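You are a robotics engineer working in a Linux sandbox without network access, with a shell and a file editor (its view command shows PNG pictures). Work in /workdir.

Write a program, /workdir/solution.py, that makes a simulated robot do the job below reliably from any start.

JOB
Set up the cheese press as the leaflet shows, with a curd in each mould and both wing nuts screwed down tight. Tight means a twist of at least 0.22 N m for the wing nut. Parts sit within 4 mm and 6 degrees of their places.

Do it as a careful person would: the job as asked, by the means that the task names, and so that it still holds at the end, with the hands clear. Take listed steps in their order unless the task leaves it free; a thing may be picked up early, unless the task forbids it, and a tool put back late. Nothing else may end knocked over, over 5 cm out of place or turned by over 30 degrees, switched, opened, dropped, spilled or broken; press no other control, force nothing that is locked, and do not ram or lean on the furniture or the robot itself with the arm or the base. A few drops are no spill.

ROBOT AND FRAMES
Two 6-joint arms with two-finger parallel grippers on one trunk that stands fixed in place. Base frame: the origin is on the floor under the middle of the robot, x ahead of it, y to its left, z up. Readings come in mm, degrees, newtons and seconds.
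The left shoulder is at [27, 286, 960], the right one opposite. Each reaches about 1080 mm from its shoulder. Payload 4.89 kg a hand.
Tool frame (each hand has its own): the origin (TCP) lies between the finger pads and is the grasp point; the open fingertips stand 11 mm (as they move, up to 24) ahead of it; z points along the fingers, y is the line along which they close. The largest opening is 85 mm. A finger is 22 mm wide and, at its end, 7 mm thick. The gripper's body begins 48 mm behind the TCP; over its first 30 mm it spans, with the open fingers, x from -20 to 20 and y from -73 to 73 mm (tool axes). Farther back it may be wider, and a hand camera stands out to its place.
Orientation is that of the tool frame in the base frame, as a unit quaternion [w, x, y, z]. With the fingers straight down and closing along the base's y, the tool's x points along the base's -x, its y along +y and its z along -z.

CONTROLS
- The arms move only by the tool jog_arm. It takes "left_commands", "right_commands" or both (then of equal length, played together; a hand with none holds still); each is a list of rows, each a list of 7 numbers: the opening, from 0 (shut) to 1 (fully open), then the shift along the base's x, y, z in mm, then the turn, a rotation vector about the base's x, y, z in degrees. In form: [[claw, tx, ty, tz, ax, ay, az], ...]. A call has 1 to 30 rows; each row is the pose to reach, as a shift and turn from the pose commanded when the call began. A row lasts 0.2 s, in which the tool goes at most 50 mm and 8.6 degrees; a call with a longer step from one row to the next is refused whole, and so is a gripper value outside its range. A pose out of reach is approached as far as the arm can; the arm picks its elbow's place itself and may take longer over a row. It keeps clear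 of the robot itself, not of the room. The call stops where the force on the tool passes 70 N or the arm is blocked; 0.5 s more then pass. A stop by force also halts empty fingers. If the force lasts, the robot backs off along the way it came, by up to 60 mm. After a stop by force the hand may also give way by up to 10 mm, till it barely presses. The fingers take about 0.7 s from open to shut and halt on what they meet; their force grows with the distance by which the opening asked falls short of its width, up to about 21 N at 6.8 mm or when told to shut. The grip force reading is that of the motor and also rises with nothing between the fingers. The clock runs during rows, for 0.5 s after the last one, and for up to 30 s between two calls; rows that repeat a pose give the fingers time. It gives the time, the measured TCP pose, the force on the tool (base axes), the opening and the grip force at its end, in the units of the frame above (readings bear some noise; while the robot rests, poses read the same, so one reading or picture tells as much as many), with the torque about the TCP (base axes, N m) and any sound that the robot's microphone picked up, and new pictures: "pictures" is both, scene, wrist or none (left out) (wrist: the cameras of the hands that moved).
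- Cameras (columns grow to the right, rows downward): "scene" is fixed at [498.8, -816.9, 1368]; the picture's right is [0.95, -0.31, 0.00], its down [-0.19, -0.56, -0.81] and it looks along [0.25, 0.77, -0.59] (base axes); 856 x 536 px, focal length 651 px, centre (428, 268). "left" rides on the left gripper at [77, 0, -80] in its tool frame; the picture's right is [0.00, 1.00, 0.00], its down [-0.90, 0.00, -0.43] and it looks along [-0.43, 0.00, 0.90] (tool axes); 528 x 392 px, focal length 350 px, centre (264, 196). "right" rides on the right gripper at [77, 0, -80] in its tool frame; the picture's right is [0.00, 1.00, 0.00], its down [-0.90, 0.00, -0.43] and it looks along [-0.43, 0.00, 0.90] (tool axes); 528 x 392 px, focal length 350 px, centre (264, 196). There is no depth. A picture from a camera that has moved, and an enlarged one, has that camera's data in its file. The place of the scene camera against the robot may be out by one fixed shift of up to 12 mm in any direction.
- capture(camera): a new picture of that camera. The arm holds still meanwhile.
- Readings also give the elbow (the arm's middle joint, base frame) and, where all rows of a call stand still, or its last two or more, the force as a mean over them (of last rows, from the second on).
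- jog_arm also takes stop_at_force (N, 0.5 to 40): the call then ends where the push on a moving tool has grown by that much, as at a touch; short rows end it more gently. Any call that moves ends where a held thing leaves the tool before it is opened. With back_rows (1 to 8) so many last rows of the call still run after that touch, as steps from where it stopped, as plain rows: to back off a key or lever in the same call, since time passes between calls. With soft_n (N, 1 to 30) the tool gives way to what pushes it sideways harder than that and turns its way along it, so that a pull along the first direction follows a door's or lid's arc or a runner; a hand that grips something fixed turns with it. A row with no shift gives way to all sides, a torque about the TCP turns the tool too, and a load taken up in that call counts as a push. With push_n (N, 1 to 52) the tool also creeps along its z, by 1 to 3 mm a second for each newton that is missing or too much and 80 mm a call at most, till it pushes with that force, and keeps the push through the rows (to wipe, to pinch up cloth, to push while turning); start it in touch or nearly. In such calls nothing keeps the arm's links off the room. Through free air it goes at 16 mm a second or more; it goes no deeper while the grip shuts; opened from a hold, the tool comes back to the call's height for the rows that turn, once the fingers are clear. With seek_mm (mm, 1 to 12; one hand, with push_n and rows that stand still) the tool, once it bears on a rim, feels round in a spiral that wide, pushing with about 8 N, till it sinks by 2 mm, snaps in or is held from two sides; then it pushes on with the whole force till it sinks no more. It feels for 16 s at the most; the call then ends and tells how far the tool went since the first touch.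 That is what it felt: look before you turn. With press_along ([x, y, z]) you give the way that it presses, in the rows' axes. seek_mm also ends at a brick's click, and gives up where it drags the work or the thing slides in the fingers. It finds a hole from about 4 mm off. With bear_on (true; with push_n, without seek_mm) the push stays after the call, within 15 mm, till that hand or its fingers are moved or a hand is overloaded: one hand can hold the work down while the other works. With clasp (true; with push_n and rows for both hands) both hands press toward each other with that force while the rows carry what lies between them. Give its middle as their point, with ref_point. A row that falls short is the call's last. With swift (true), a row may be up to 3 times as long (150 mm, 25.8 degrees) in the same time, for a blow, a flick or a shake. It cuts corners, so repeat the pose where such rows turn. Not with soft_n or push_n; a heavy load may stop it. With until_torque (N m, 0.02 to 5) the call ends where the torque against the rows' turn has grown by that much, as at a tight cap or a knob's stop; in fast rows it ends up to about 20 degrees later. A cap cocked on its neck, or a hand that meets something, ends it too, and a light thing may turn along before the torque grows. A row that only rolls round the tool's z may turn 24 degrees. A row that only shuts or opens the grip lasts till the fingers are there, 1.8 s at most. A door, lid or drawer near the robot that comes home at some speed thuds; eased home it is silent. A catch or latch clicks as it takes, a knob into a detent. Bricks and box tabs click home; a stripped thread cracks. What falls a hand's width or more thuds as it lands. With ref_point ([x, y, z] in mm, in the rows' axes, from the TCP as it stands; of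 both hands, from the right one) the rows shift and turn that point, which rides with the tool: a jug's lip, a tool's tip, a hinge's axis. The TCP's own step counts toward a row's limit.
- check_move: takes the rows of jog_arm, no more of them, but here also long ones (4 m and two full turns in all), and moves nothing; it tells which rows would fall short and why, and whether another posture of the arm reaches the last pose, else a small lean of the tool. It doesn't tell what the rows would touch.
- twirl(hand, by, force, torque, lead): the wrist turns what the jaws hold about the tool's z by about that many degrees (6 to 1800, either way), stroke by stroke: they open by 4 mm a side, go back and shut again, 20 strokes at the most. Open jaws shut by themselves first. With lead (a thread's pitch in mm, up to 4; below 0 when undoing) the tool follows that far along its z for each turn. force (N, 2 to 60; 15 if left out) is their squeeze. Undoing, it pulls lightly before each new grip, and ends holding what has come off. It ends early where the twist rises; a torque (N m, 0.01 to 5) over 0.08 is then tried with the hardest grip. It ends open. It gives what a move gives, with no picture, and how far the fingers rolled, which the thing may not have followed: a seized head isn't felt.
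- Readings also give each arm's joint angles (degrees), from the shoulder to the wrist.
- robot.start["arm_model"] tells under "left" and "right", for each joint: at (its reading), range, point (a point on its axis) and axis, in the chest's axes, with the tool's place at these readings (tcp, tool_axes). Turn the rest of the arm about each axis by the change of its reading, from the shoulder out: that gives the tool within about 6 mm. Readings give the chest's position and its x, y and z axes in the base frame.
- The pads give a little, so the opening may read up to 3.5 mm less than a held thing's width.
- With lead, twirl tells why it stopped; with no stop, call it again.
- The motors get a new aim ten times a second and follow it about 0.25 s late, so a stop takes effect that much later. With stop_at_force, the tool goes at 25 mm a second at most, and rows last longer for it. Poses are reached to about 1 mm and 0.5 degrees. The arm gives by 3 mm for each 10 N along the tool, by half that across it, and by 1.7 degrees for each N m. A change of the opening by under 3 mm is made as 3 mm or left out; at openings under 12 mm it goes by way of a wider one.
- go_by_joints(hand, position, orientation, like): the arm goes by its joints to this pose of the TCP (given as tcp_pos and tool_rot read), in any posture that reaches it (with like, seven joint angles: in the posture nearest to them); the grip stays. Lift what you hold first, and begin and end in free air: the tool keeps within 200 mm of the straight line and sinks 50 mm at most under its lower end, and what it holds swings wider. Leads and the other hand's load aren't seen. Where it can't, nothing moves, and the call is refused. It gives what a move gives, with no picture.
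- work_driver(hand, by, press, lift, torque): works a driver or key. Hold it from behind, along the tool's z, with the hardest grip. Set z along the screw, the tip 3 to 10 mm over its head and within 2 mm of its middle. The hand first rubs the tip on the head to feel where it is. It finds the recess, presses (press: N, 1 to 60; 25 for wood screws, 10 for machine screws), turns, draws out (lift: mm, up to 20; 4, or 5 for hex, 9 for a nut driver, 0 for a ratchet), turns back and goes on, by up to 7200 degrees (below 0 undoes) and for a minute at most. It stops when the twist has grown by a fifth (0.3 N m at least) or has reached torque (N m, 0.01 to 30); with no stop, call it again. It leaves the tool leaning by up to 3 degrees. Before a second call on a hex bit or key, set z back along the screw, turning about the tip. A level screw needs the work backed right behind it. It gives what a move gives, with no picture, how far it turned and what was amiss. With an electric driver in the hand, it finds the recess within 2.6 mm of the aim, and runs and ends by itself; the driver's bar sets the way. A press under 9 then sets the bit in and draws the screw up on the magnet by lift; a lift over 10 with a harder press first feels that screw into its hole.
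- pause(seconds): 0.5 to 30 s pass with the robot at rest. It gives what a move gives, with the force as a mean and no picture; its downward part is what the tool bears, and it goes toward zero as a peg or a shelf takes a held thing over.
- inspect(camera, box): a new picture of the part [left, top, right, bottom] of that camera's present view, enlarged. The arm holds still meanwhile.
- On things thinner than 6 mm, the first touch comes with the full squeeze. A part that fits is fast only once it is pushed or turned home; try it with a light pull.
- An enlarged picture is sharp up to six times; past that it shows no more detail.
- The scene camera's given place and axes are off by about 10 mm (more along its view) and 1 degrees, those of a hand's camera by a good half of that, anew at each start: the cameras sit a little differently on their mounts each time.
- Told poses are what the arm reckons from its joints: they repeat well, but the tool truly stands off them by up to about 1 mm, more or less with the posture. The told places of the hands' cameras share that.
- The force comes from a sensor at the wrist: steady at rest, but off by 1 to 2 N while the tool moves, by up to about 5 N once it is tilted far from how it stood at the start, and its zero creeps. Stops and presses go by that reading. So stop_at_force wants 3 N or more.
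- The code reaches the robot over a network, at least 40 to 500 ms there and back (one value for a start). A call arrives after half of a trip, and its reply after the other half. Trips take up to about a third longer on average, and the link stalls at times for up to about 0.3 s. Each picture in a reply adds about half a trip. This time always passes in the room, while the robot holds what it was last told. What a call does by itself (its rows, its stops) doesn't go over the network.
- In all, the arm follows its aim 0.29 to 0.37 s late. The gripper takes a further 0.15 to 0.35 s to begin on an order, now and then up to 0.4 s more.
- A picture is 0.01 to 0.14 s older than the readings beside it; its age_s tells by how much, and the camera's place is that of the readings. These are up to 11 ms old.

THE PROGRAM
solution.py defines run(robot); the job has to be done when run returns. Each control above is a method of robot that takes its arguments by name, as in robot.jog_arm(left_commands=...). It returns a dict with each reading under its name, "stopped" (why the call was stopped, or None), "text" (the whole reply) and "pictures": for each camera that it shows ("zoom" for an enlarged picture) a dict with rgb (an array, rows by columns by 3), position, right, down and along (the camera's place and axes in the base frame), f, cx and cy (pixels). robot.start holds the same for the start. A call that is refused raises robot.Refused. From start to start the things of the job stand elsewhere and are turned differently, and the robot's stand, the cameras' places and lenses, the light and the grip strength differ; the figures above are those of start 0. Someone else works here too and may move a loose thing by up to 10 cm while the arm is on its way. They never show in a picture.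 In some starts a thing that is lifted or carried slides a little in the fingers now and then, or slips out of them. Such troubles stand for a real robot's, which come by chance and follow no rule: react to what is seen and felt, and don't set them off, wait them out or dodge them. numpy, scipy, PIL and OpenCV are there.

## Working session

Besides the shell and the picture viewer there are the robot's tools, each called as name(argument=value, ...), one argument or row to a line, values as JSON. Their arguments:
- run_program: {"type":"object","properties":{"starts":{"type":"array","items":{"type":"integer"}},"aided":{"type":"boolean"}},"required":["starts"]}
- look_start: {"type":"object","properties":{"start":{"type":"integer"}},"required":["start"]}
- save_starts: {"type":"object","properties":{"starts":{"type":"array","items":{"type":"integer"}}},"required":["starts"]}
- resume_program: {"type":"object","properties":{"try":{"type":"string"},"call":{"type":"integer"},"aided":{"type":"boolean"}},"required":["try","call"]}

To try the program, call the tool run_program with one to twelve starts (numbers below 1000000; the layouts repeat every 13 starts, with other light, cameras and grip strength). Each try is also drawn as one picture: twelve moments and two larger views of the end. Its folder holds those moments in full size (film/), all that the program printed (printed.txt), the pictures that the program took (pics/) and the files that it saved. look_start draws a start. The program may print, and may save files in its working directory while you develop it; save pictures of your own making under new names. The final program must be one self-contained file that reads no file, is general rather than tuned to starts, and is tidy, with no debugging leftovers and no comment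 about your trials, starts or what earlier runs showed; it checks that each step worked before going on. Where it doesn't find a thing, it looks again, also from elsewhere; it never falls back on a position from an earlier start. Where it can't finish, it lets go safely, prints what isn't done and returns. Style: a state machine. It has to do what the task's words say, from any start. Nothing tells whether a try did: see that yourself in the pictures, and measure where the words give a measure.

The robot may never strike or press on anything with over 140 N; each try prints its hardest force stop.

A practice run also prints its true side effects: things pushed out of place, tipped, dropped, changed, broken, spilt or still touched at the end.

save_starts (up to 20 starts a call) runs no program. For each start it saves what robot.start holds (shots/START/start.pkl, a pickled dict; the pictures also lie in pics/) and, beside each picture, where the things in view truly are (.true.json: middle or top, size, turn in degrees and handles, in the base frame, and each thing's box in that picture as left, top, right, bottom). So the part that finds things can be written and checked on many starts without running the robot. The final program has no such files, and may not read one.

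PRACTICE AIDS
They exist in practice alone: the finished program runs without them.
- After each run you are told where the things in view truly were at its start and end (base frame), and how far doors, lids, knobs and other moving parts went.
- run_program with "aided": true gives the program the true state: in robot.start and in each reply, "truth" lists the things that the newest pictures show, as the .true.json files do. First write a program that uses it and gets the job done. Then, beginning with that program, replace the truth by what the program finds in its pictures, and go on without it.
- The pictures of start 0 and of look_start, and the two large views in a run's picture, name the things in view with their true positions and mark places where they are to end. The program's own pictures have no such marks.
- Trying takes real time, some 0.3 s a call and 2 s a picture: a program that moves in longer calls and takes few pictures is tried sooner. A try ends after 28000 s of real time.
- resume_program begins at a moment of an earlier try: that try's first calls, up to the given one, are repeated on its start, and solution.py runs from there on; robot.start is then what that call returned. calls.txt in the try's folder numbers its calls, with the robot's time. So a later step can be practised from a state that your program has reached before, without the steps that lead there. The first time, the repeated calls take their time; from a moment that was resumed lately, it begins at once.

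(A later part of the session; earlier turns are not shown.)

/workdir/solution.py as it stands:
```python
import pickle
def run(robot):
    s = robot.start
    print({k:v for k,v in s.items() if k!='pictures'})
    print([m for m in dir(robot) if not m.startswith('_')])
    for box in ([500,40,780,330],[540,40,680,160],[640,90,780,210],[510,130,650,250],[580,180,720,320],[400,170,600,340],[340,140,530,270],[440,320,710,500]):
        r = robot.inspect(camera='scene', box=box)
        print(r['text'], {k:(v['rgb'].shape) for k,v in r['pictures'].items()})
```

View /workdir/runs/002_start0/pics/001_zoom.png

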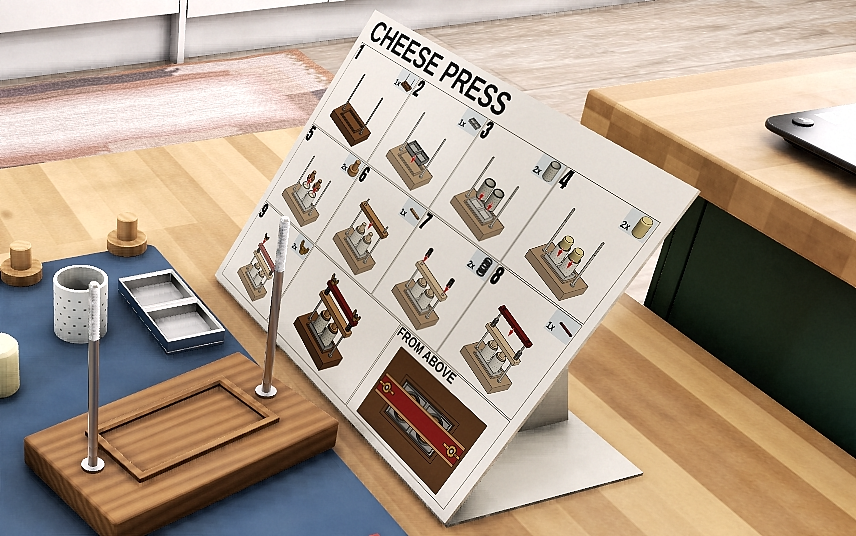

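View /workdir/runs/002_start0/pics/006_zoom.png

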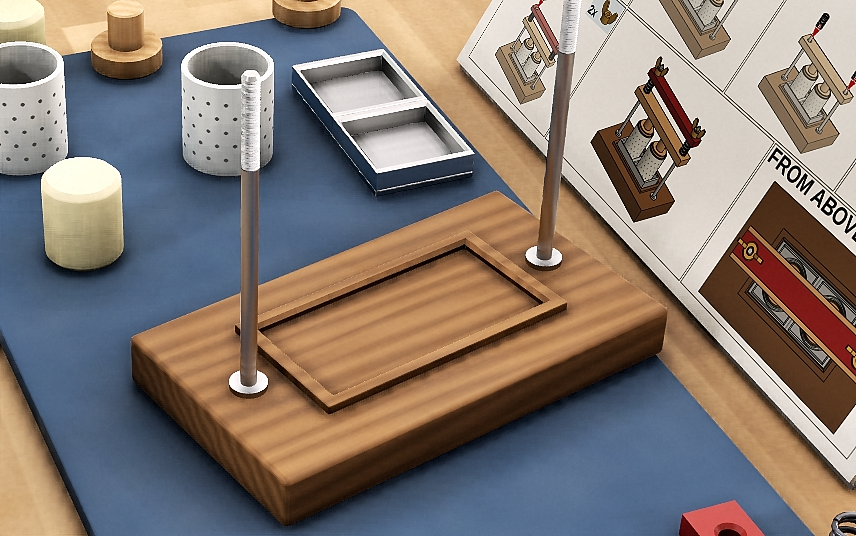

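View /workdir/runs/002_start0/pics/007_zoom.png

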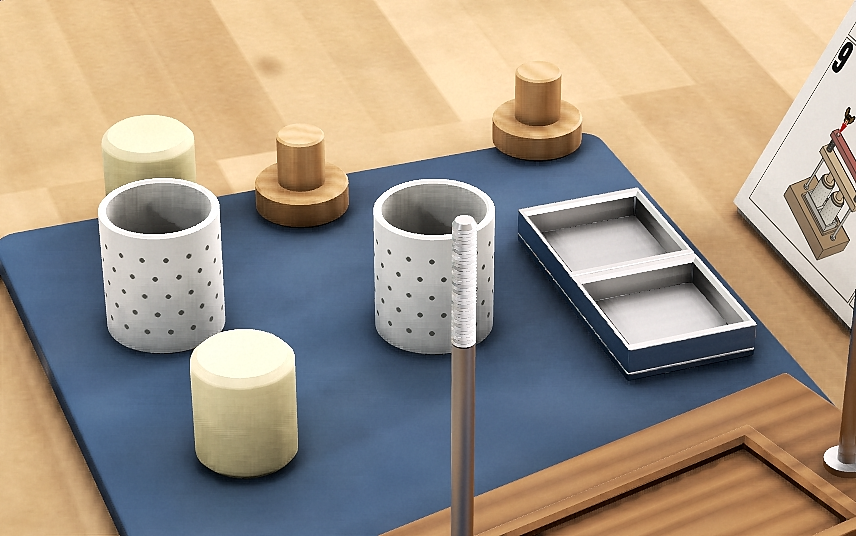

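View /workdir/runs/002_start0/pics/008_zoom.png

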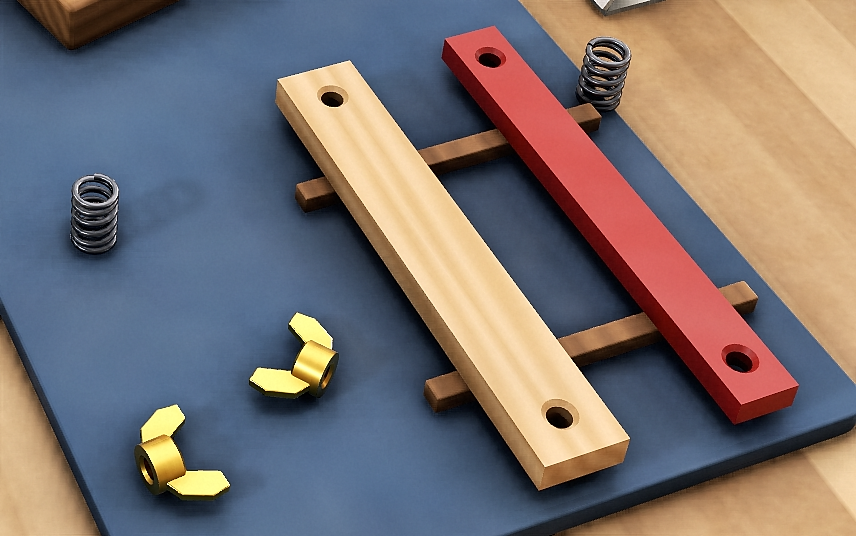

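View /workdir/runs/002_start0/film.png

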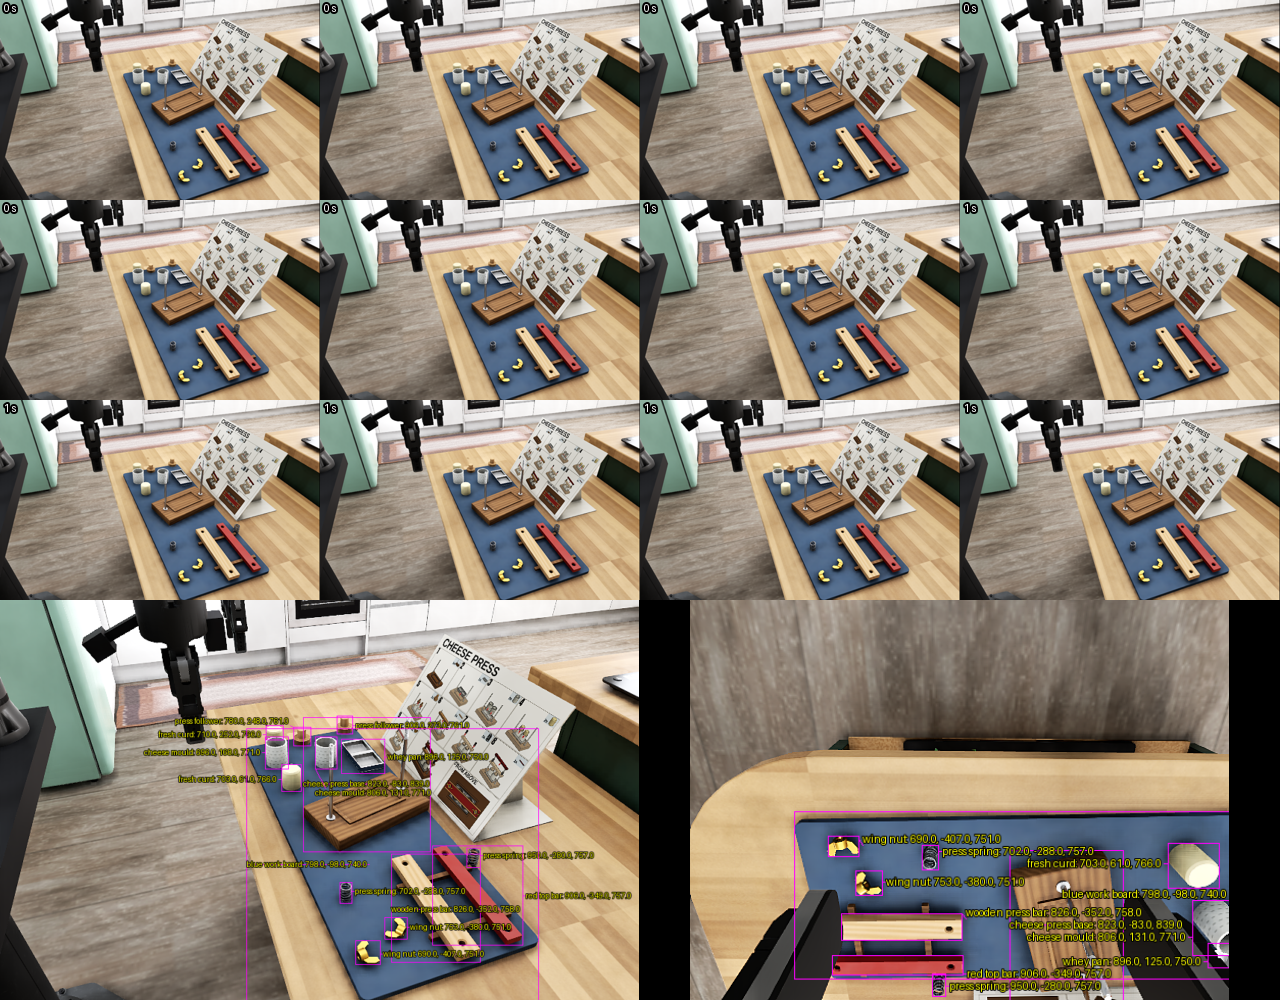

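```bash
cd /workdir; cat > /tmp/ov.py <<'EOF'
import json,pickle,numpy as np
from PIL import Image
for s in range(20):
    d=pickle.load(open(f'shots/{s}/start.pkl','rb'))
    T={}
    for c in ('scene','left','right'):
        for t in json.load(open(f'shots/{s}/pics/000_{c}.true.json'))['things']:
            T[(t['name'],tuple(t['centre']))]=t
    print('START',s,d['left_tcp_pos'],d['left_tool_rot'],d['right_tcp_pos'],d['chest position'],d['pictures']['scene']['position'],d['pictures']['scene']['f'],d['pictures']['left']['f'], d['pictures']['left']['rgb'].shape)
    if s<14:
      for k in sorted(T):
        t=T[k];print('   ',t['name'],[int(x) for x in t['centre']],[int(x) for x in t['size']],int(t['yaw']),t['tilt'],[int(x) for x in t['foot_top_z']])
ims=[Image.open(f'shots/{s}/pics/000_scene.png') for s in range(13)]
for n,sub in enumerate((ims[:4],ims[4:8],ims[8:12])):
    W=Image.new('RGB',(856*2,536*2))
    for i,im in enumerate(sub): W.paste(im,(i%2*856,i//2*536))
    W.save(f'/tmp/ov{n}.png')
EOF
python3 /tmp/ov.py
```

```text
START 0 [625.4, 142.9, 1054.6] [-0.001, 0.0, 1.0, 0.0] [505.9, -241.5, 1089.3] [0.1, 0.1, 959.9] [ 498.8 -816.9 1368. ] 651.3 350.5 (392, 528, 3)
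    blue work board [798, -98, 740] [740, 300, 21] -88 0 [730, 751]
    cheese mould [696, 168, 771] [51, 51, 58] 144 0 [742, 800]
    cheese mould [806, 131, 771] [51, 51, 58] 131 0 [742, 800]
    cheese press base [823, -83, 839] [230, 130, 194] -164 0 [742, 936]
    fresh curd [703, 61, 766] [42, 42, 48] 173 0 [742, 790]
    fresh curd [710, 252, 766] [42, 42, 48] 100 0 [742, 790]
    press follower [780, 248, 761] [43, 43, 38] 16 0 [742, 780]
    press follower [906, 273, 761] [43, 43, 38] 161 0 [742, 780]
    press spring [702, -288, 757] [20, 19, 30] 72 0 [742, 772]
    press spring [950, -280, 757] [20, 19, 30] 129 0 [742, 772]
    red top bar [906, -349, 757] [216, 26, 12] -88 0 [751, 763]
    whey pan [896, 125, 750] [126, 59, 16] -88 0 [742, 758]
    wing nut [690, -407, 751] [42, 19, 24] 97 90 [742, 761]
    wing nut [753, -380, 751] [42, 19, 24] -142 90 [742, 761]
    wooden press bar [826, -352, 758] [216, 36, 14] -88 0 [751, 765]
START 1 [540.4, 149.0, 1007.3] [0.0, 0.0, 1.0, 0.0] [641.2, -397.1, 1038.6] [-0.1, 0.2, 960.0] [ 686.7 -608.8 1623.4] 541.5 350.5 (392, 528, 3)
    cheese mould [793, 279, 766] [51, 51, 58] 109 20 [727, 804]
    cheese mould [886, 104, 771] [51, 51, 58] -88 0 [742, 800]
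    cheese press base [867, -133, 839] [230, 130, 194] -16 0 [742, 936]
    fresh curd [821, 5, 766] [42, 42, 48] 28 0 [742, 790]
    fresh curd [870, 225, 766] [42, 42, 48] -71 0 [742, 790]
    press follower [756, 178, 761] [43, 43, 38] 179 0 [742, 780]
    press follower [962, 279, 755] [43, 43, 38] 89 22 [729, 781]
    press spring [774, -291, 757] [20, 19, 30] -128 0 [742, 772]
    press spring [868, -441, 757] [20, 19, 30] 79 0 [742, 772]
    red top bar [995, -365, 757] [216, 26, 12] -90 0 [751, 763]
    whey pan [1022, 151, 750] [126, 59, 16] -59 0 [742, 758]
    wing nut [782, -416, 751] [42, 19, 24] -118 90 [742, 761]
    wing nut [815, -329, 751] [42, 19, 24] -85 90 [742, 761]
    wooden press bar [915, -365, 758] [216, 36, 14] -90 0 [751, 765]
START 2 [526.9, 190.5, 1062.0] [0.002, 0.001, 1.0, 0.0] [649.9, -261.8, 1078.1] [0.0, 0.1, 960.0] [ 437.7  714.8 1439.2] 677.4 350.5 (392, 528, 3)
    blue work board [797, 45, 740] [740, 300, 21] -89 0 [730, 751]
    cheese mould [731, 297, 771] [51, 51, 58] -68 0 [742, 800]
    cheese mould [809, 221, 771] [51, 51, 58] -89 0 [742, 800]
    cheese press base [777, 43, 839] [230, 130, 194] -148 0 [742, 936]
    fresh curd [652, 353, 766] [42, 42, 48] -81 0 [742, 790]
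    fresh curd [690, 204, 766] [42, 42, 48] 165 0 [742, 790]
    press follower [716, 374, 761] [43, 43, 38] 101 0 [742, 780]
    press follower [851, 429, 756] [43, 43, 38] 52 31 [725, 788]
    press spring [672, -115, 757] [20, 19, 30] -102 0 [742, 772]
    press spring [710, -205, 757] [20, 19, 30] -68 0 [742, 772]
    red top bar [900, -208, 757] [216, 26, 12] -89 0 [751, 763]
    whey pan [951, 321, 749] [126, 59, 16] 166 9 [730, 768]
    wing nut [676, -280, 751] [42, 19, 24] -166 90 [742, 761]
    wing nut [756, -213, 751] [42, 19, 24] -99 90 [742, 761]
    wooden press bar [820, -209, 758] [216, 36, 14] -89 0 [751, 765]
START 3 [615.3, 394.0, 1041.0] [0.001, -0.001, 1.0, 0.0] [592.8, -262.1, 1006.2] [-0.1, -0.0, 960.0] [ 642.1 -512.8 1626.5] 613.0 350.5 (392, 528, 3)
    cheese mould [635, 304, 755] [51, 51, 58] -89 90 [720, 791]
    cheese mould [738, 397, 771] [51, 51, 58] 116 0 [742, 800]
    cheese press base [836, 60, 839] [230, 130, 194] -173 0 [742, 936]
    fresh curd [770, 205, 766] [42, 42, 48] -90 0 [742, 790]
    fresh curd [845, 219, 766] [42, 42, 48] -10 0 [742, 790]
    press follower [810, 425, 756] [43, 43, 38] -90 26 [729, 783]
    press follower [1007, 408, 757] [43, 43, 38] -163 32 [727, 787]
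    press spring [757, -273, 757] [20, 19, 30] 21 0 [742, 772]
    press spring [993, -145, 757] [20, 19, 30] 90 0 [742, 772]
    red top bar [945, -215, 757] [216, 26, 12] -90 0 [751, 763]
    whey pan [950, 260, 750] [126, 59, 16] -90 0 [742, 758]
    wing nut [718, -109, 751] [42, 19, 24] -159 90 [742, 761]
    wing nut [726, -174, 751] [42, 19, 24] -125 90 [742, 761]
    wooden press bar [865, -215, 758] [216, 36, 14] -90 0 [751, 765]
START 4 [583.7, 293.8, 1054.6] [0.001, 0.0, 1.0, 0.0] [705.7, -289.5, 1016.5] [0.1, -0.1, 960.1] [ 563.5  616.7 1597.8] 575.7 350.5 (392, 528, 3)
    blue work board [845, -10, 740] [740, 300, 21] -90 0 [730, 751]
    cheese mould [703, 119, 771] [51, 51, 58] 18 0 [742, 800]
    cheese mould [730, 336, 771] [51, 51, 58] 38 0 [742, 800]
    cheese press base [847, 2, 839] [230, 130, 194] 180 0 [742, 936]
    fresh curd [770, 155, 766] [42, 42, 48] -90 0 [742, 790]
    fresh curd [852, 261, 766] [42, 42, 48] -5 0 [742, 790]
    press follower [682, 215, 756] [43, 43, 38] -66 30 [726, 787]
    press follower [879, 352, 761] [43, 43, 38] 149 0 [742, 780]
    press spring [806, -247, 757] [20, 19, 30] 154 0 [742, 772]
    press spring [1021, -193, 740] [20, 19, 30] 90 90 [727, 752]
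    red top bar [945, -265, 757] [216, 26, 12] -90 0 [751, 763]
    whey pan [990, 345, 750] [126, 59, 16] -37 0 [742, 758]
    wing nut [727, -276, 751] [42, 19, 24] -67 90 [742, 761]
    wing nut [777, -191, 751] [42, 19, 24] 57 90 [742, 761]
    wooden press bar [865, -265, 758] [216, 36, 14] -90 0 [751, 765]
START 5 [639.0, 222.0, 1043.3] [0.0, 0.0, 1.0, 0.0] [680.8, -252.5, 994.8] [0.1, 0.1, 960.3] [ 385.2  982.6 1626.7] 736.3 350.5 (392, 528, 3)
    blue work board [795, -10, 740] [740, 300, 21] -90 0 [730, 751]
    cheese mould [585, 177, 755] [51, 51, 58] -89 90 [725, 785]
    cheese mould [686, 305, 771] [51, 51, 58] -177 0 [742, 800]
    cheese press base [731, -3, 839] [230, 130, 194] -8 0 [742, 936]
    fresh curd [720, 155, 766] [42, 42, 48] -90 0 [742, 790]
    fresh curd [720, 235, 766] [42, 42, 48] -90 0 [742, 790]
    press follower [792, 169, 761] [43, 43, 38] 159 0 [742, 780]
    press follower [829, 404, 749] [43, 43, 38] -143 0 [730, 768]
    press spring [672, -200, 757] [20, 19, 30] -76 0 [742, 772]
    press spring [735, -160, 757] [20, 19, 30] -54 0 [742, 772]
    red top bar [895, -265, 757] [216, 26, 12] -90 0 [751, 763]
    whey pan [927, 149, 750] [126, 59, 16] -63 0 [742, 758]
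    wing nut [743, -226, 751] [42, 19, 24] -49 90 [742, 761]
    wing nut [955, -184, 740] [42, 19, 24] -176 88 [723, 757]
    wooden press bar [815, -265, 758] [216, 36, 14] -90 0 [751, 765]
START 6 [543.9, 133.4, 1035.3] [0.001, 0.001, 1.0, 0.001] [611.5, -365.8, 1080.5] [0.1, 0.0, 959.9] [ 693.1  699.1 1383.5] 627.5 350.5 (392, 528, 3)
    cheese mould [637, 243, 755] [51, 51, 58] 87 90 [720, 791]
    cheese mould [856, 148, 771] [51, 51, 58] 178 0 [742, 800]
    cheese press base [807, -90, 839] [230, 130, 194] 2 0 [742, 936]
    fresh curd [648, 80, 751] [42, 42, 48] 91 90 [726, 775]
    fresh curd [828, 77, 766] [42, 42, 48] 92 0 [742, 790]
    press follower [828, 221, 761] [43, 43, 38] -62 0 [742, 780]
    press follower [912, 309, 761] [43, 43, 38] -169 0 [742, 780]
    press spring [734, -375, 757] [20, 19, 30] 45 0 [742, 772]
    press spring [807, -276, 757] [20, 19, 30] 82 0 [742, 772]
    red top bar [945, -315, 757] [216, 26, 12] -90 0 [751, 763]
    whey pan [1001, 90, 748] [126, 59, 16] 89 20 [730, 766]
    wing nut [790, -400, 751] [42, 19, 24] 23 90 [742, 761]
    wing nut [994, -288, 751] [42, 19, 24] 32 90 [742, 761]
    wooden press bar [865, -315, 758] [216, 36, 14] -90 0 [751, 765]
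START 7 [380.7, 620.0, 1005.7] [0.0, 0.0, 1.0, 0.0] [727.2, -339.0, 1002.4] [-0.2, 0.2, 959.8] [ 488.7  984.6 1432.2] 736.3 350.5 (392, 528, 3)
    blue work board [850, -13, 740] [740, 300, 21] -90 0 [730, 751]
    cheese mould [841, 159, 771] [51, 51, 58] -102 0 [742, 800]
    cheese mould [852, 288, 771] [51, 51, 58] 154 0 [742, 800]
    cheese press base [850, -13, 839] [230, 130, 194] -90 0 [742, 936]
    fresh curd [654, 188, 751] [42, 42, 48] 90 90 [722, 779]
    fresh curd [776, 153, 766] [42, 42, 48] -90 0 [742, 790]
    press follower [732, 82, 761] [43, 43, 38] -70 0 [742, 780]
    press follower [934, 236, 761] [43, 43, 38] -114 0 [742, 780]
    press spring [780, -169, 757] [20, 19, 30] 123 0 [742, 772]
    press spring [997, -162, 757] [20, 19, 30] -19 0 [742, 772]
    red top bar [949, -268, 757] [216, 26, 12] -90 0 [751, 763]
    whey pan [868, 401, 738] [126, 59, 16] -173 0 [730, 746]
    wing nut [721, -304, 751] [42, 19, 24] -108 90 [742, 761]
    wing nut [726, -197, 751] [42, 19, 24] 117 90 [742, 761]
    wooden press bar [869, -268, 758] [216, 36, 14] -90 0 [751, 765]
START 8 [542.9, 140.1, 1047.9] [0.0, 0.0, 1.0, 0.0] [533.2, -282.3, 1079.4] [0.1, -0.0, 959.8] [ 498.6 -672.2 1434.7] 619.6 350.5 (392, 528, 3)
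    blue work board [794, -17, 740] [740, 300, 21] -90 0 [730, 751]
    cheese mould [651, 40, 771] [51, 51, 58] -136 0 [742, 800]
    cheese mould [671, 129, 771] [51, 51, 58] 53 0 [742, 800]
    cheese press base [821, -1, 839] [230, 130, 194] 3 0 [742, 936]
    fresh curd [655, 215, 766] [42, 42, 48] -43 0 [742, 790]
    fresh curd [785, 131, 766] [42, 42, 48] 92 0 [742, 790]
    press follower [733, 341, 761] [43, 43, 38] -124 0 [742, 780]
    press follower [912, 318, 761] [43, 43, 38] 151 0 [742, 780]
    press spring [762, -293, 757] [20, 19, 30] -55 0 [742, 772]
    press spring [967, -324, 740] [20, 19, 30] -89 90 [727, 752]
    red top bar [892, -272, 757] [216, 26, 12] -90 0 [751, 763]
    whey pan [900, 202, 750] [126, 59, 16] -90 0 [742, 758]
    wing nut [670, -272, 751] [42, 19, 24] -82 90 [742, 761]
    wing nut [684, -348, 751] [42, 19, 24] -31 90 [742, 761]
    wooden press bar [812, -272, 758] [216, 36, 14] -90 0 [751, 765]
START 9 [579.2, 234.2, 1012.0] [0.002, -0.001, 1.0, 0.0] [528.9, -325.5, 1041.8] [0.1, -0.2, 960.0] [ 540.2  608.7 1500.9] 595.7 350.5 (392, 528, 3)
    cheese mould [657, 251, 771] [51, 51, 58] 97 0 [742, 800]
    cheese mould [739, 269, 771] [51, 51, 58] -141 0 [742, 800]
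    cheese press base [824, -40, 839] [230, 130, 194] -6 0 [742, 936]
    fresh curd [595, 55, 751] [42, 42, 48] -87 90 [726, 775]
    fresh curd [757, 79, 766] [42, 42, 48] -17 0 [742, 790]
    press follower [800, 142, 761] [43, 43, 38] 0 0 [742, 780]
    press follower [820, 270, 761] [43, 43, 38] -78 0 [742, 780]
    press spring [943, -215, 757] [20, 19, 30] 80 0 [742, 772]
    press spring [976, -377, 740] [20, 19, 30] -94 90 [727, 752]
    red top bar [895, -315, 757] [216, 26, 12] -90 0 [751, 763]
    whey pan [937, 263, 750] [126, 59, 16] 118 0 [742, 758]
    wing nut [752, -352, 751] [42, 19, 24] 92 90 [742, 761]
    wing nut [762, -294, 751] [42, 19, 24] 106 90 [742, 761]
    wooden press bar [815, -315, 758] [216, 36, 14] -90 0 [751, 765]
START 10 [534.6, 168.2, 1054.6] [0.0, 0.0, 1.0, 0.0] [626.1, -280.0, 1061.4] [0.1, -0.1, 960.0] [ 544.1  817.2 1362. ] 640.4 350.5 (392, 528, 3)
    cheese mould [717, 209, 771] [51, 51, 58] -109 0 [742, 800]
    cheese mould [737, 380, 771] [51, 51, 58] -94 0 [742, 800]
    cheese press base [827, 36, 839] [230, 130, 194] 19 0 [742, 936]
    fresh curd [799, 203, 766] [42, 42, 48] 124 0 [742, 790]
    fresh curd [801, 276, 766] [42, 42, 48] -145 0 [742, 790]
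    press follower [705, 308, 761] [43, 43, 38] 86 0 [742, 780]
    press follower [986, 423, 756] [43, 43, 38] 98 29 [728, 785]
    press spring [818, -268, 757] [20, 19, 30] 151 0 [742, 772]
    press spring [908, -290, 757] [20, 19, 30] 180 0 [742, 772]
    red top bar [945, -215, 757] [216, 26, 12] -90 0 [751, 763]
    whey pan [908, 425, 748] [126, 59, 16] 92 9 [730, 765]
    wing nut [726, -209, 751] [42, 19, 24] 121 90 [742, 761]
    wing nut [740, -296, 751] [42, 19, 24] 56 90 [742, 761]
    wooden press bar [865, -215, 758] [216, 36, 14] -90 0 [751, 765]
START 11 [584.7, 173.9, 1007.4] [0.0, 0.0, 1.0, 0.0] [574.2, -400.1, 990.9] [-0.0, -0.1, 960.0] [ 713.9 -845.7 1355.9] 617.1 350.5 (392, 528, 3)
    blue work board [792, -68, 740] [740, 300, 21] -90 0 [730, 751]
    cheese mould [648, 150, 771] [51, 51, 58] -173 0 [742, 800]
    cheese mould [766, 248, 771] [51, 51, 58] 130 0 [742, 800]
    cheese press base [792, -68, 839] [230, 130, 194] -90 0 [742, 936]
    fresh curd [677, -37, 766] [42, 42, 48] -142 0 [742, 790]
    fresh curd [692, 37, 766] [42, 42, 48] 94 0 [742, 790]
    press follower [688, 263, 761] [43, 43, 38] -163 0 [742, 780]
    press follower [858, 344, 749] [43, 43, 38] 89 0 [730, 768]
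    press spring [714, -399, 757] [20, 19, 30] -90 0 [742, 772]
    press spring [768, -259, 757] [20, 19, 30] -37 0 [742, 772]
    red top bar [893, -322, 757] [216, 26, 12] -90 0 [751, 763]
    whey pan [915, 84, 750] [126, 59, 16] 75 0 [742, 758]
    wing nut [711, -347, 751] [42, 19, 24] -64 90 [742, 761]
    wing nut [958, -293, 739] [42, 19, 24] 162 89 [723, 756]
    wooden press bar [813, -323, 758] [216, 36, 14] -90 0 [751, 765]
START 12 [631.8, 200.4, 1035.2] [0.0, 0.001, 1.0, 0.0] [615.3, -313.6, 1064.8] [-0.0, -0.0, 959.9] [ 784.1 -815.1 1348.9] 583.1 350.5 (392, 528, 3)
    cheese mould [633, 198, 755] [51, 51, 58] 94 91 [725, 786]
    cheese mould [821, 215, 771] [51, 51, 58] -51 0 [742, 800]
    cheese press base [812, -106, 839] [230, 130, 194] 178 0 [742, 936]
    fresh curd [811, 339, 751] [42, 42, 48] 2 90 [726, 775]
    fresh curd [834, 47, 766] [42, 42, 48] 27 0 [742, 790]
    press follower [699, 39, 761] [43, 43, 38] -162 0 [742, 780]
    press follower [950, 263, 761] [43, 43, 38] 81 0 [742, 780]
    press spring [747, -328, 757] [20, 19, 30] -120 0 [742, 772]
    press spring [817, -285, 757] [20, 19, 30] 96 0 [742, 772]
    red top bar [955, -331, 757] [216, 26, 12] -88 0 [751, 763]
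    whey pan [920, 83, 750] [126, 59, 16] 92 0 [742, 758]
    wing nut [800, -371, 751] [42, 19, 24] 38 90 [742, 761]
    wing nut [807, -329, 751] [42, 19, 24] -177 90 [742, 761]
    wooden press bar [875, -333, 758] [216, 36, 14] -88 0 [751, 765]
START 13 [596.2, 194.5, 992.0] [0.0, 0.0, 1.0, 0.0] [636.2, -368.8, 1044.7] [-0.2, -0.1, 960.1] [ 544.7  464.9 1605.3] 611.7 350.5 (392, 528, 3)
    blue work board [798, -98, 740] [740, 300, 21] -88 0 [730, 751]
    cheese mould [696, 168, 771] [51, 51, 58] 144 0 [742, 800]
    cheese mould [806, 131, 771] [51, 51, 58] 131 0 [742, 800]
    cheese press base [823, -83, 839] [230, 130, 194] -164 0 [742, 936]
    fresh curd [703, 61, 766] [42, 42, 48] 173 0 [742, 790]
    fresh curd [710, 252, 766] [42, 42, 48] 100 0 [742, 790]
    press follower [780, 248, 761] [43, 43, 38] 16 0 [742, 780]
    press follower [906, 273, 761] [43, 43, 38] 161 0 [742, 780]
    press spring [702, -288, 757] [20, 19, 30] 72 0 [742, 772]
    press spring [950, -280, 757] [20, 19, 30] 129 0 [742, 772]
    red top bar [906, -349, 757] [216, 26, 12] -88 0 [751, 763]
    whey pan [896, 125, 750] [126, 59, 16] -88 0 [742, 758]
    wing nut [690, -407, 751] [42, 19, 24] 97 90 [742, 761]
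    wing nut [753, -380, 751] [42, 19, 24] -142 90 [742, 761]
    wooden press bar [826, -352, 758] [216, 36, 14] -88 0 [751, 765]
START 14 [535.0, 166.7, 1091.2] [0.0, 0.0, 1.0, 0.0] [537.6, -333.4, 1100.3] [-0.2, -0.0, 960.1] [ 559.4  623.  1404.1] 634.2 350.5 (392, 528, 3)
START 15 [642.9, 286.1, 1086.6] [0.0, 0.0, 1.0, 0.0] [616.8, -182.0, 1046.1] [-0.1, -0.0, 959.9] [ 238.7  955.1 1613.6] 736.3 350.5 (392, 528, 3)
START 16 [551.7, 290.4, 1070.0] [0.0, 0.0, 1.0, 0.0] [540.1, -150.8, 1019.4] [-0.1, -0.1, 960.0] [ 646.5 -467.4 1662.5] 613.3 350.5 (392, 528, 3)
START 17 [688.1, 345.9, 1041.1] [0.0, 0.0, 1.0, 0.0] [615.7, -203.4, 1081.0] [-0.0, 0.1, 960.0] [ 213.3 -544.1 1394.7] 736.3 350.5 (392, 528, 3)
START 18 [561.5, 297.2, 1038.7] [0.0, 0.0, 1.0, 0.001] [665.7, -312.6, 1040.7] [0.1, 0.0, 960.1] [ 545.9  514.8 1639.1] 638.4 350.5 (392, 528, 3)
START 19 [642.4, 173.0, 1071.1] [0.0, 0.0, 1.0, 0.0] [545.4, -286.0, 1062.1] [-0.1, 0.1, 960.1] [ 411.1 -692.  1404.2] 718.3 350.5 (392, 528, 3)
```

View /tmp/ov0.png

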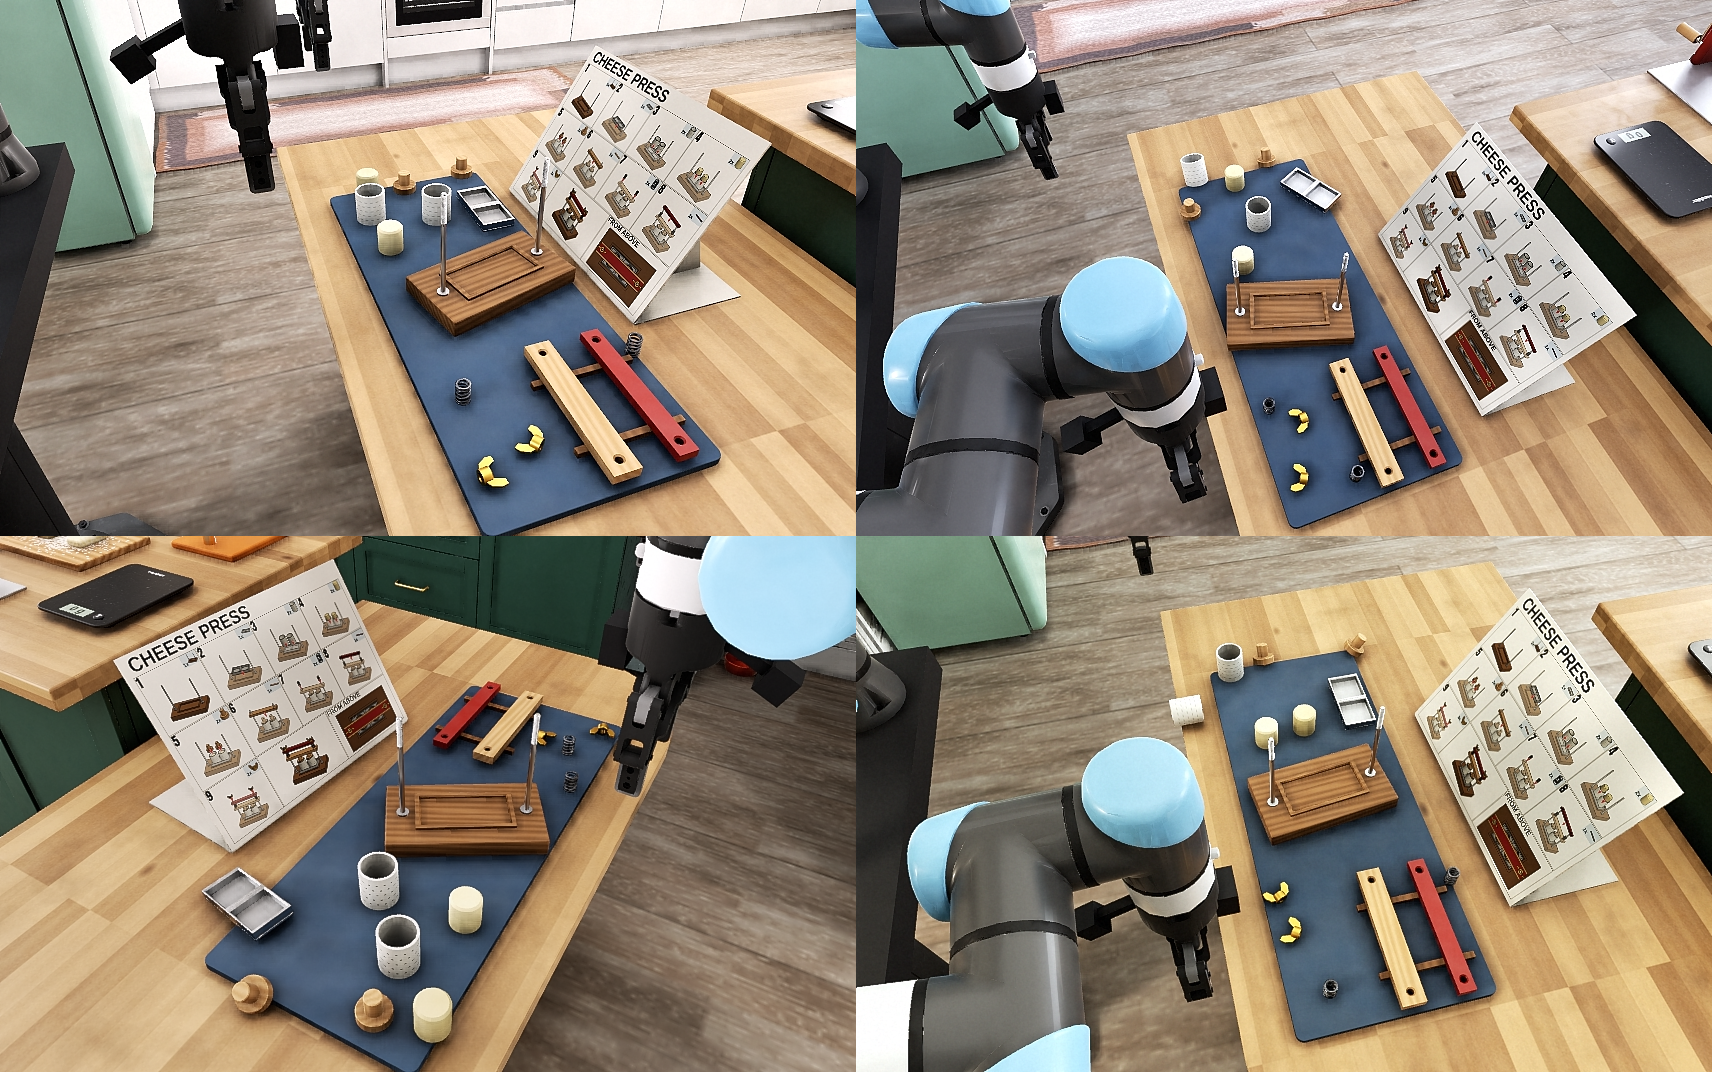

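View /tmp/ov1.png

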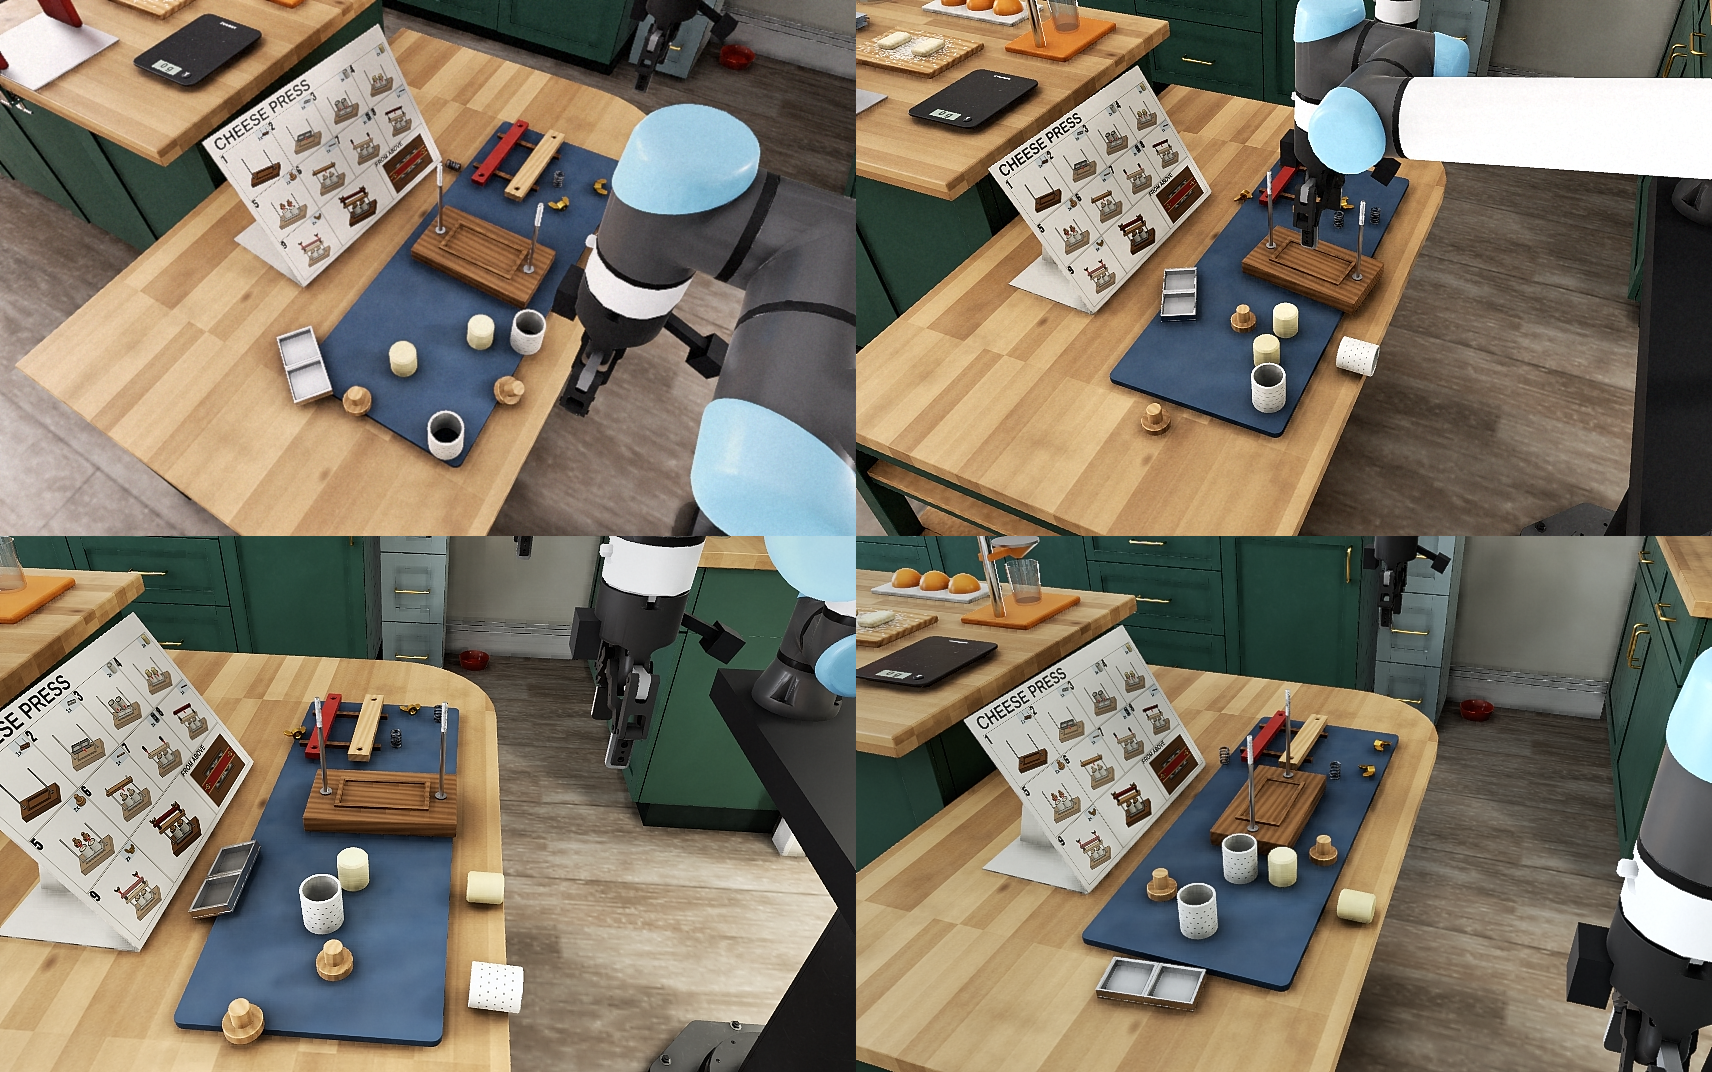

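View /tmp/ov2.png

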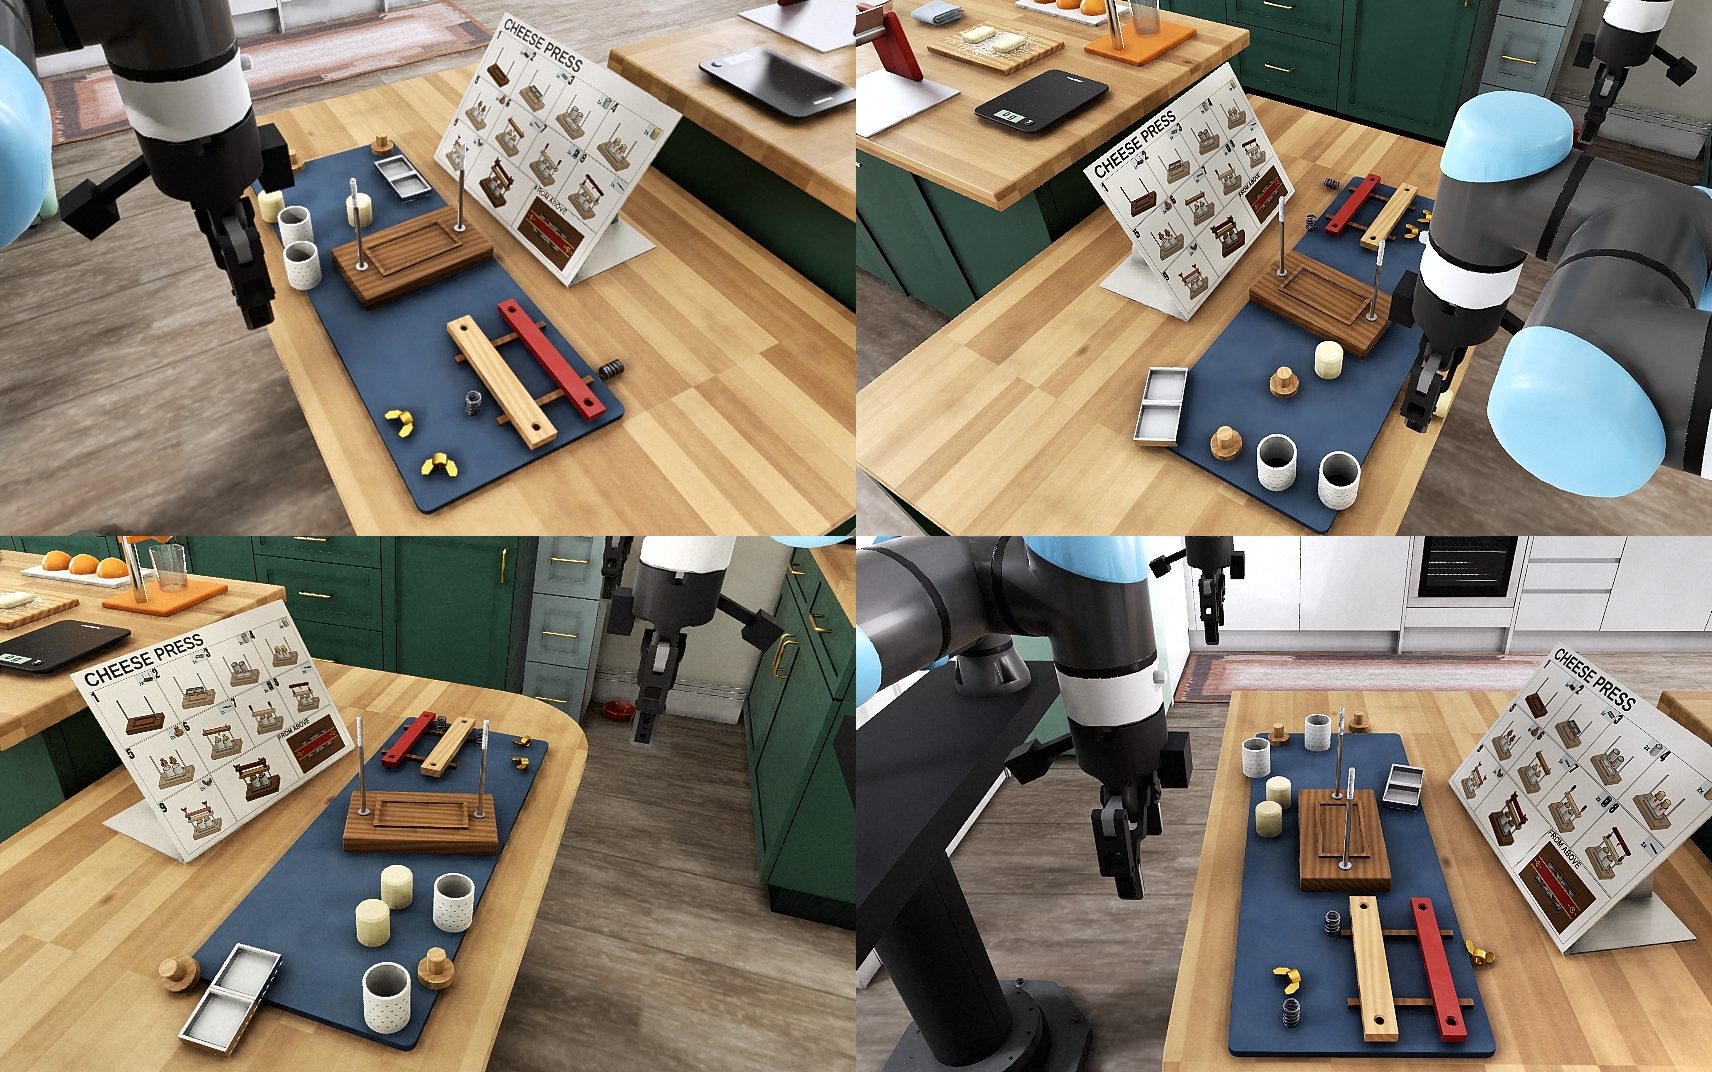

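```bash
mkdir -p /workdir/dev && cd /workdir/dev && cat > base0.py <<'EOF'
import numpy as np, pickle, time
from scipy.spatial.transform import Rotation as Rot
def quat(q): return Rot.from_quat([q[1],q[2],q[3],q[0]]).as_matrix()
def rv(v): return Rot.from_rotvec(np.radians(v)).as_matrix()
DOWN=np.diag([-1.,1,-1])
def tool(yaw=0,lean=0,roll=0): return rv([0,0,yaw])@rv([0,-lean,0])@rv([roll,0,0])@DOWN
class R0:
    def __init__(s,robot):
        s.r=robot; s.last=robot.start; s.claw={'left':1.,'right':1.}; s.log=[]
    def pose(s,h): return np.array(s.last[h+'_tcp_pos']),quat(s.last[h+'_tool_rot'])
    def go(s,h,p,R,claw=None,step=40,**kw):
        p0,R0=s.pose(h); d=np.array(p,float)-p0; w=np.degrees(Rot.from_matrix(R@R0.T).as_rotvec())
        if claw is not None: s.claw[h]=claw
        n=int(max(1,np.ceil(np.linalg.norm(d)/step),np.ceil(np.linalg.norm(w)/8)))
        rows=[[s.claw[h],*(d*k/n),*(w*k/n)] for k in range(1,n+1)]
        rows=[[float(x) for x in r] for r in rows]
        t=time.time()
        for i in range(0,n,30):
            if i: return s.go(h,p,R,claw,step,**kw)
            s.last=s.r.jog_arm(**{h+'_commands':rows[:30]},**kw)
        p1,R1=s.pose(h)
        print(h,'t',s.last['t'],'err',np.round(p1-p,1),np.round(np.degrees(Rot.from_matrix(R1@R.T).as_rotvec()),2),'F',s.last[h+'_ft_force'],'T',s.last[h+'_wrist_torque'],'w',s.last[h+'_width'],s.last[h+'_finger_force'],s.last['stopped'],'rt %.1f'%(time.time()-t))
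        return s.last
    def shot(s,cam,name,box=None):
        t=time.time()
        r=s.r.capture(camera=cam) if box is None else s.r.inspect(camera=cam,box=box)
        pic=list(r['pictures'].values())[0]
        s.log.append(dict(name=name,cam=cam,pic=pic,read={k:v for k,v in s.last.items() if k not in('pictures',)},truth=r.get('truth')))
        print('shot',name,'rt %.1f'%(time.time()-t),[k for k in r if k!='pictures'][:6])
        return pic
    def save(s): pickle.dump(s.log,open('log.pkl','wb'))
EOF
cat base0.py - > ../solution.py <<'EOF'
def run(robot):
    import os
    print(os.getcwd(), os.listdir('.'))
    a=R0(robot)
    a.go('left',[760,60,1080],tool(0,35))
    a.shot('left','leaflet')
    a.shot('left','leaflet_z',[60,60,300,240])
    a.go('left',[700,200,950],tool(0,0))
    a.shot('left','l1')
    a.go('left',[850,250,900],tool(0,-10))
    a.shot('left','l2')
    a.go('left',[600,400,1050],tool(0,0))
    a.go('right',[760,-260,900],tool(0,0))
    a.shot('right','r1')
    print(a.last['text'])
    a.go('right',[800,-13,1000],tool(0,-10))
    a.shot('right','r2')
    a.shot('scene','s1')
    print(robot.check_move(right_commands=[[1,200,0,0,0,0,0]]))
    a.save()
EOF
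```

```text
(no output)
```

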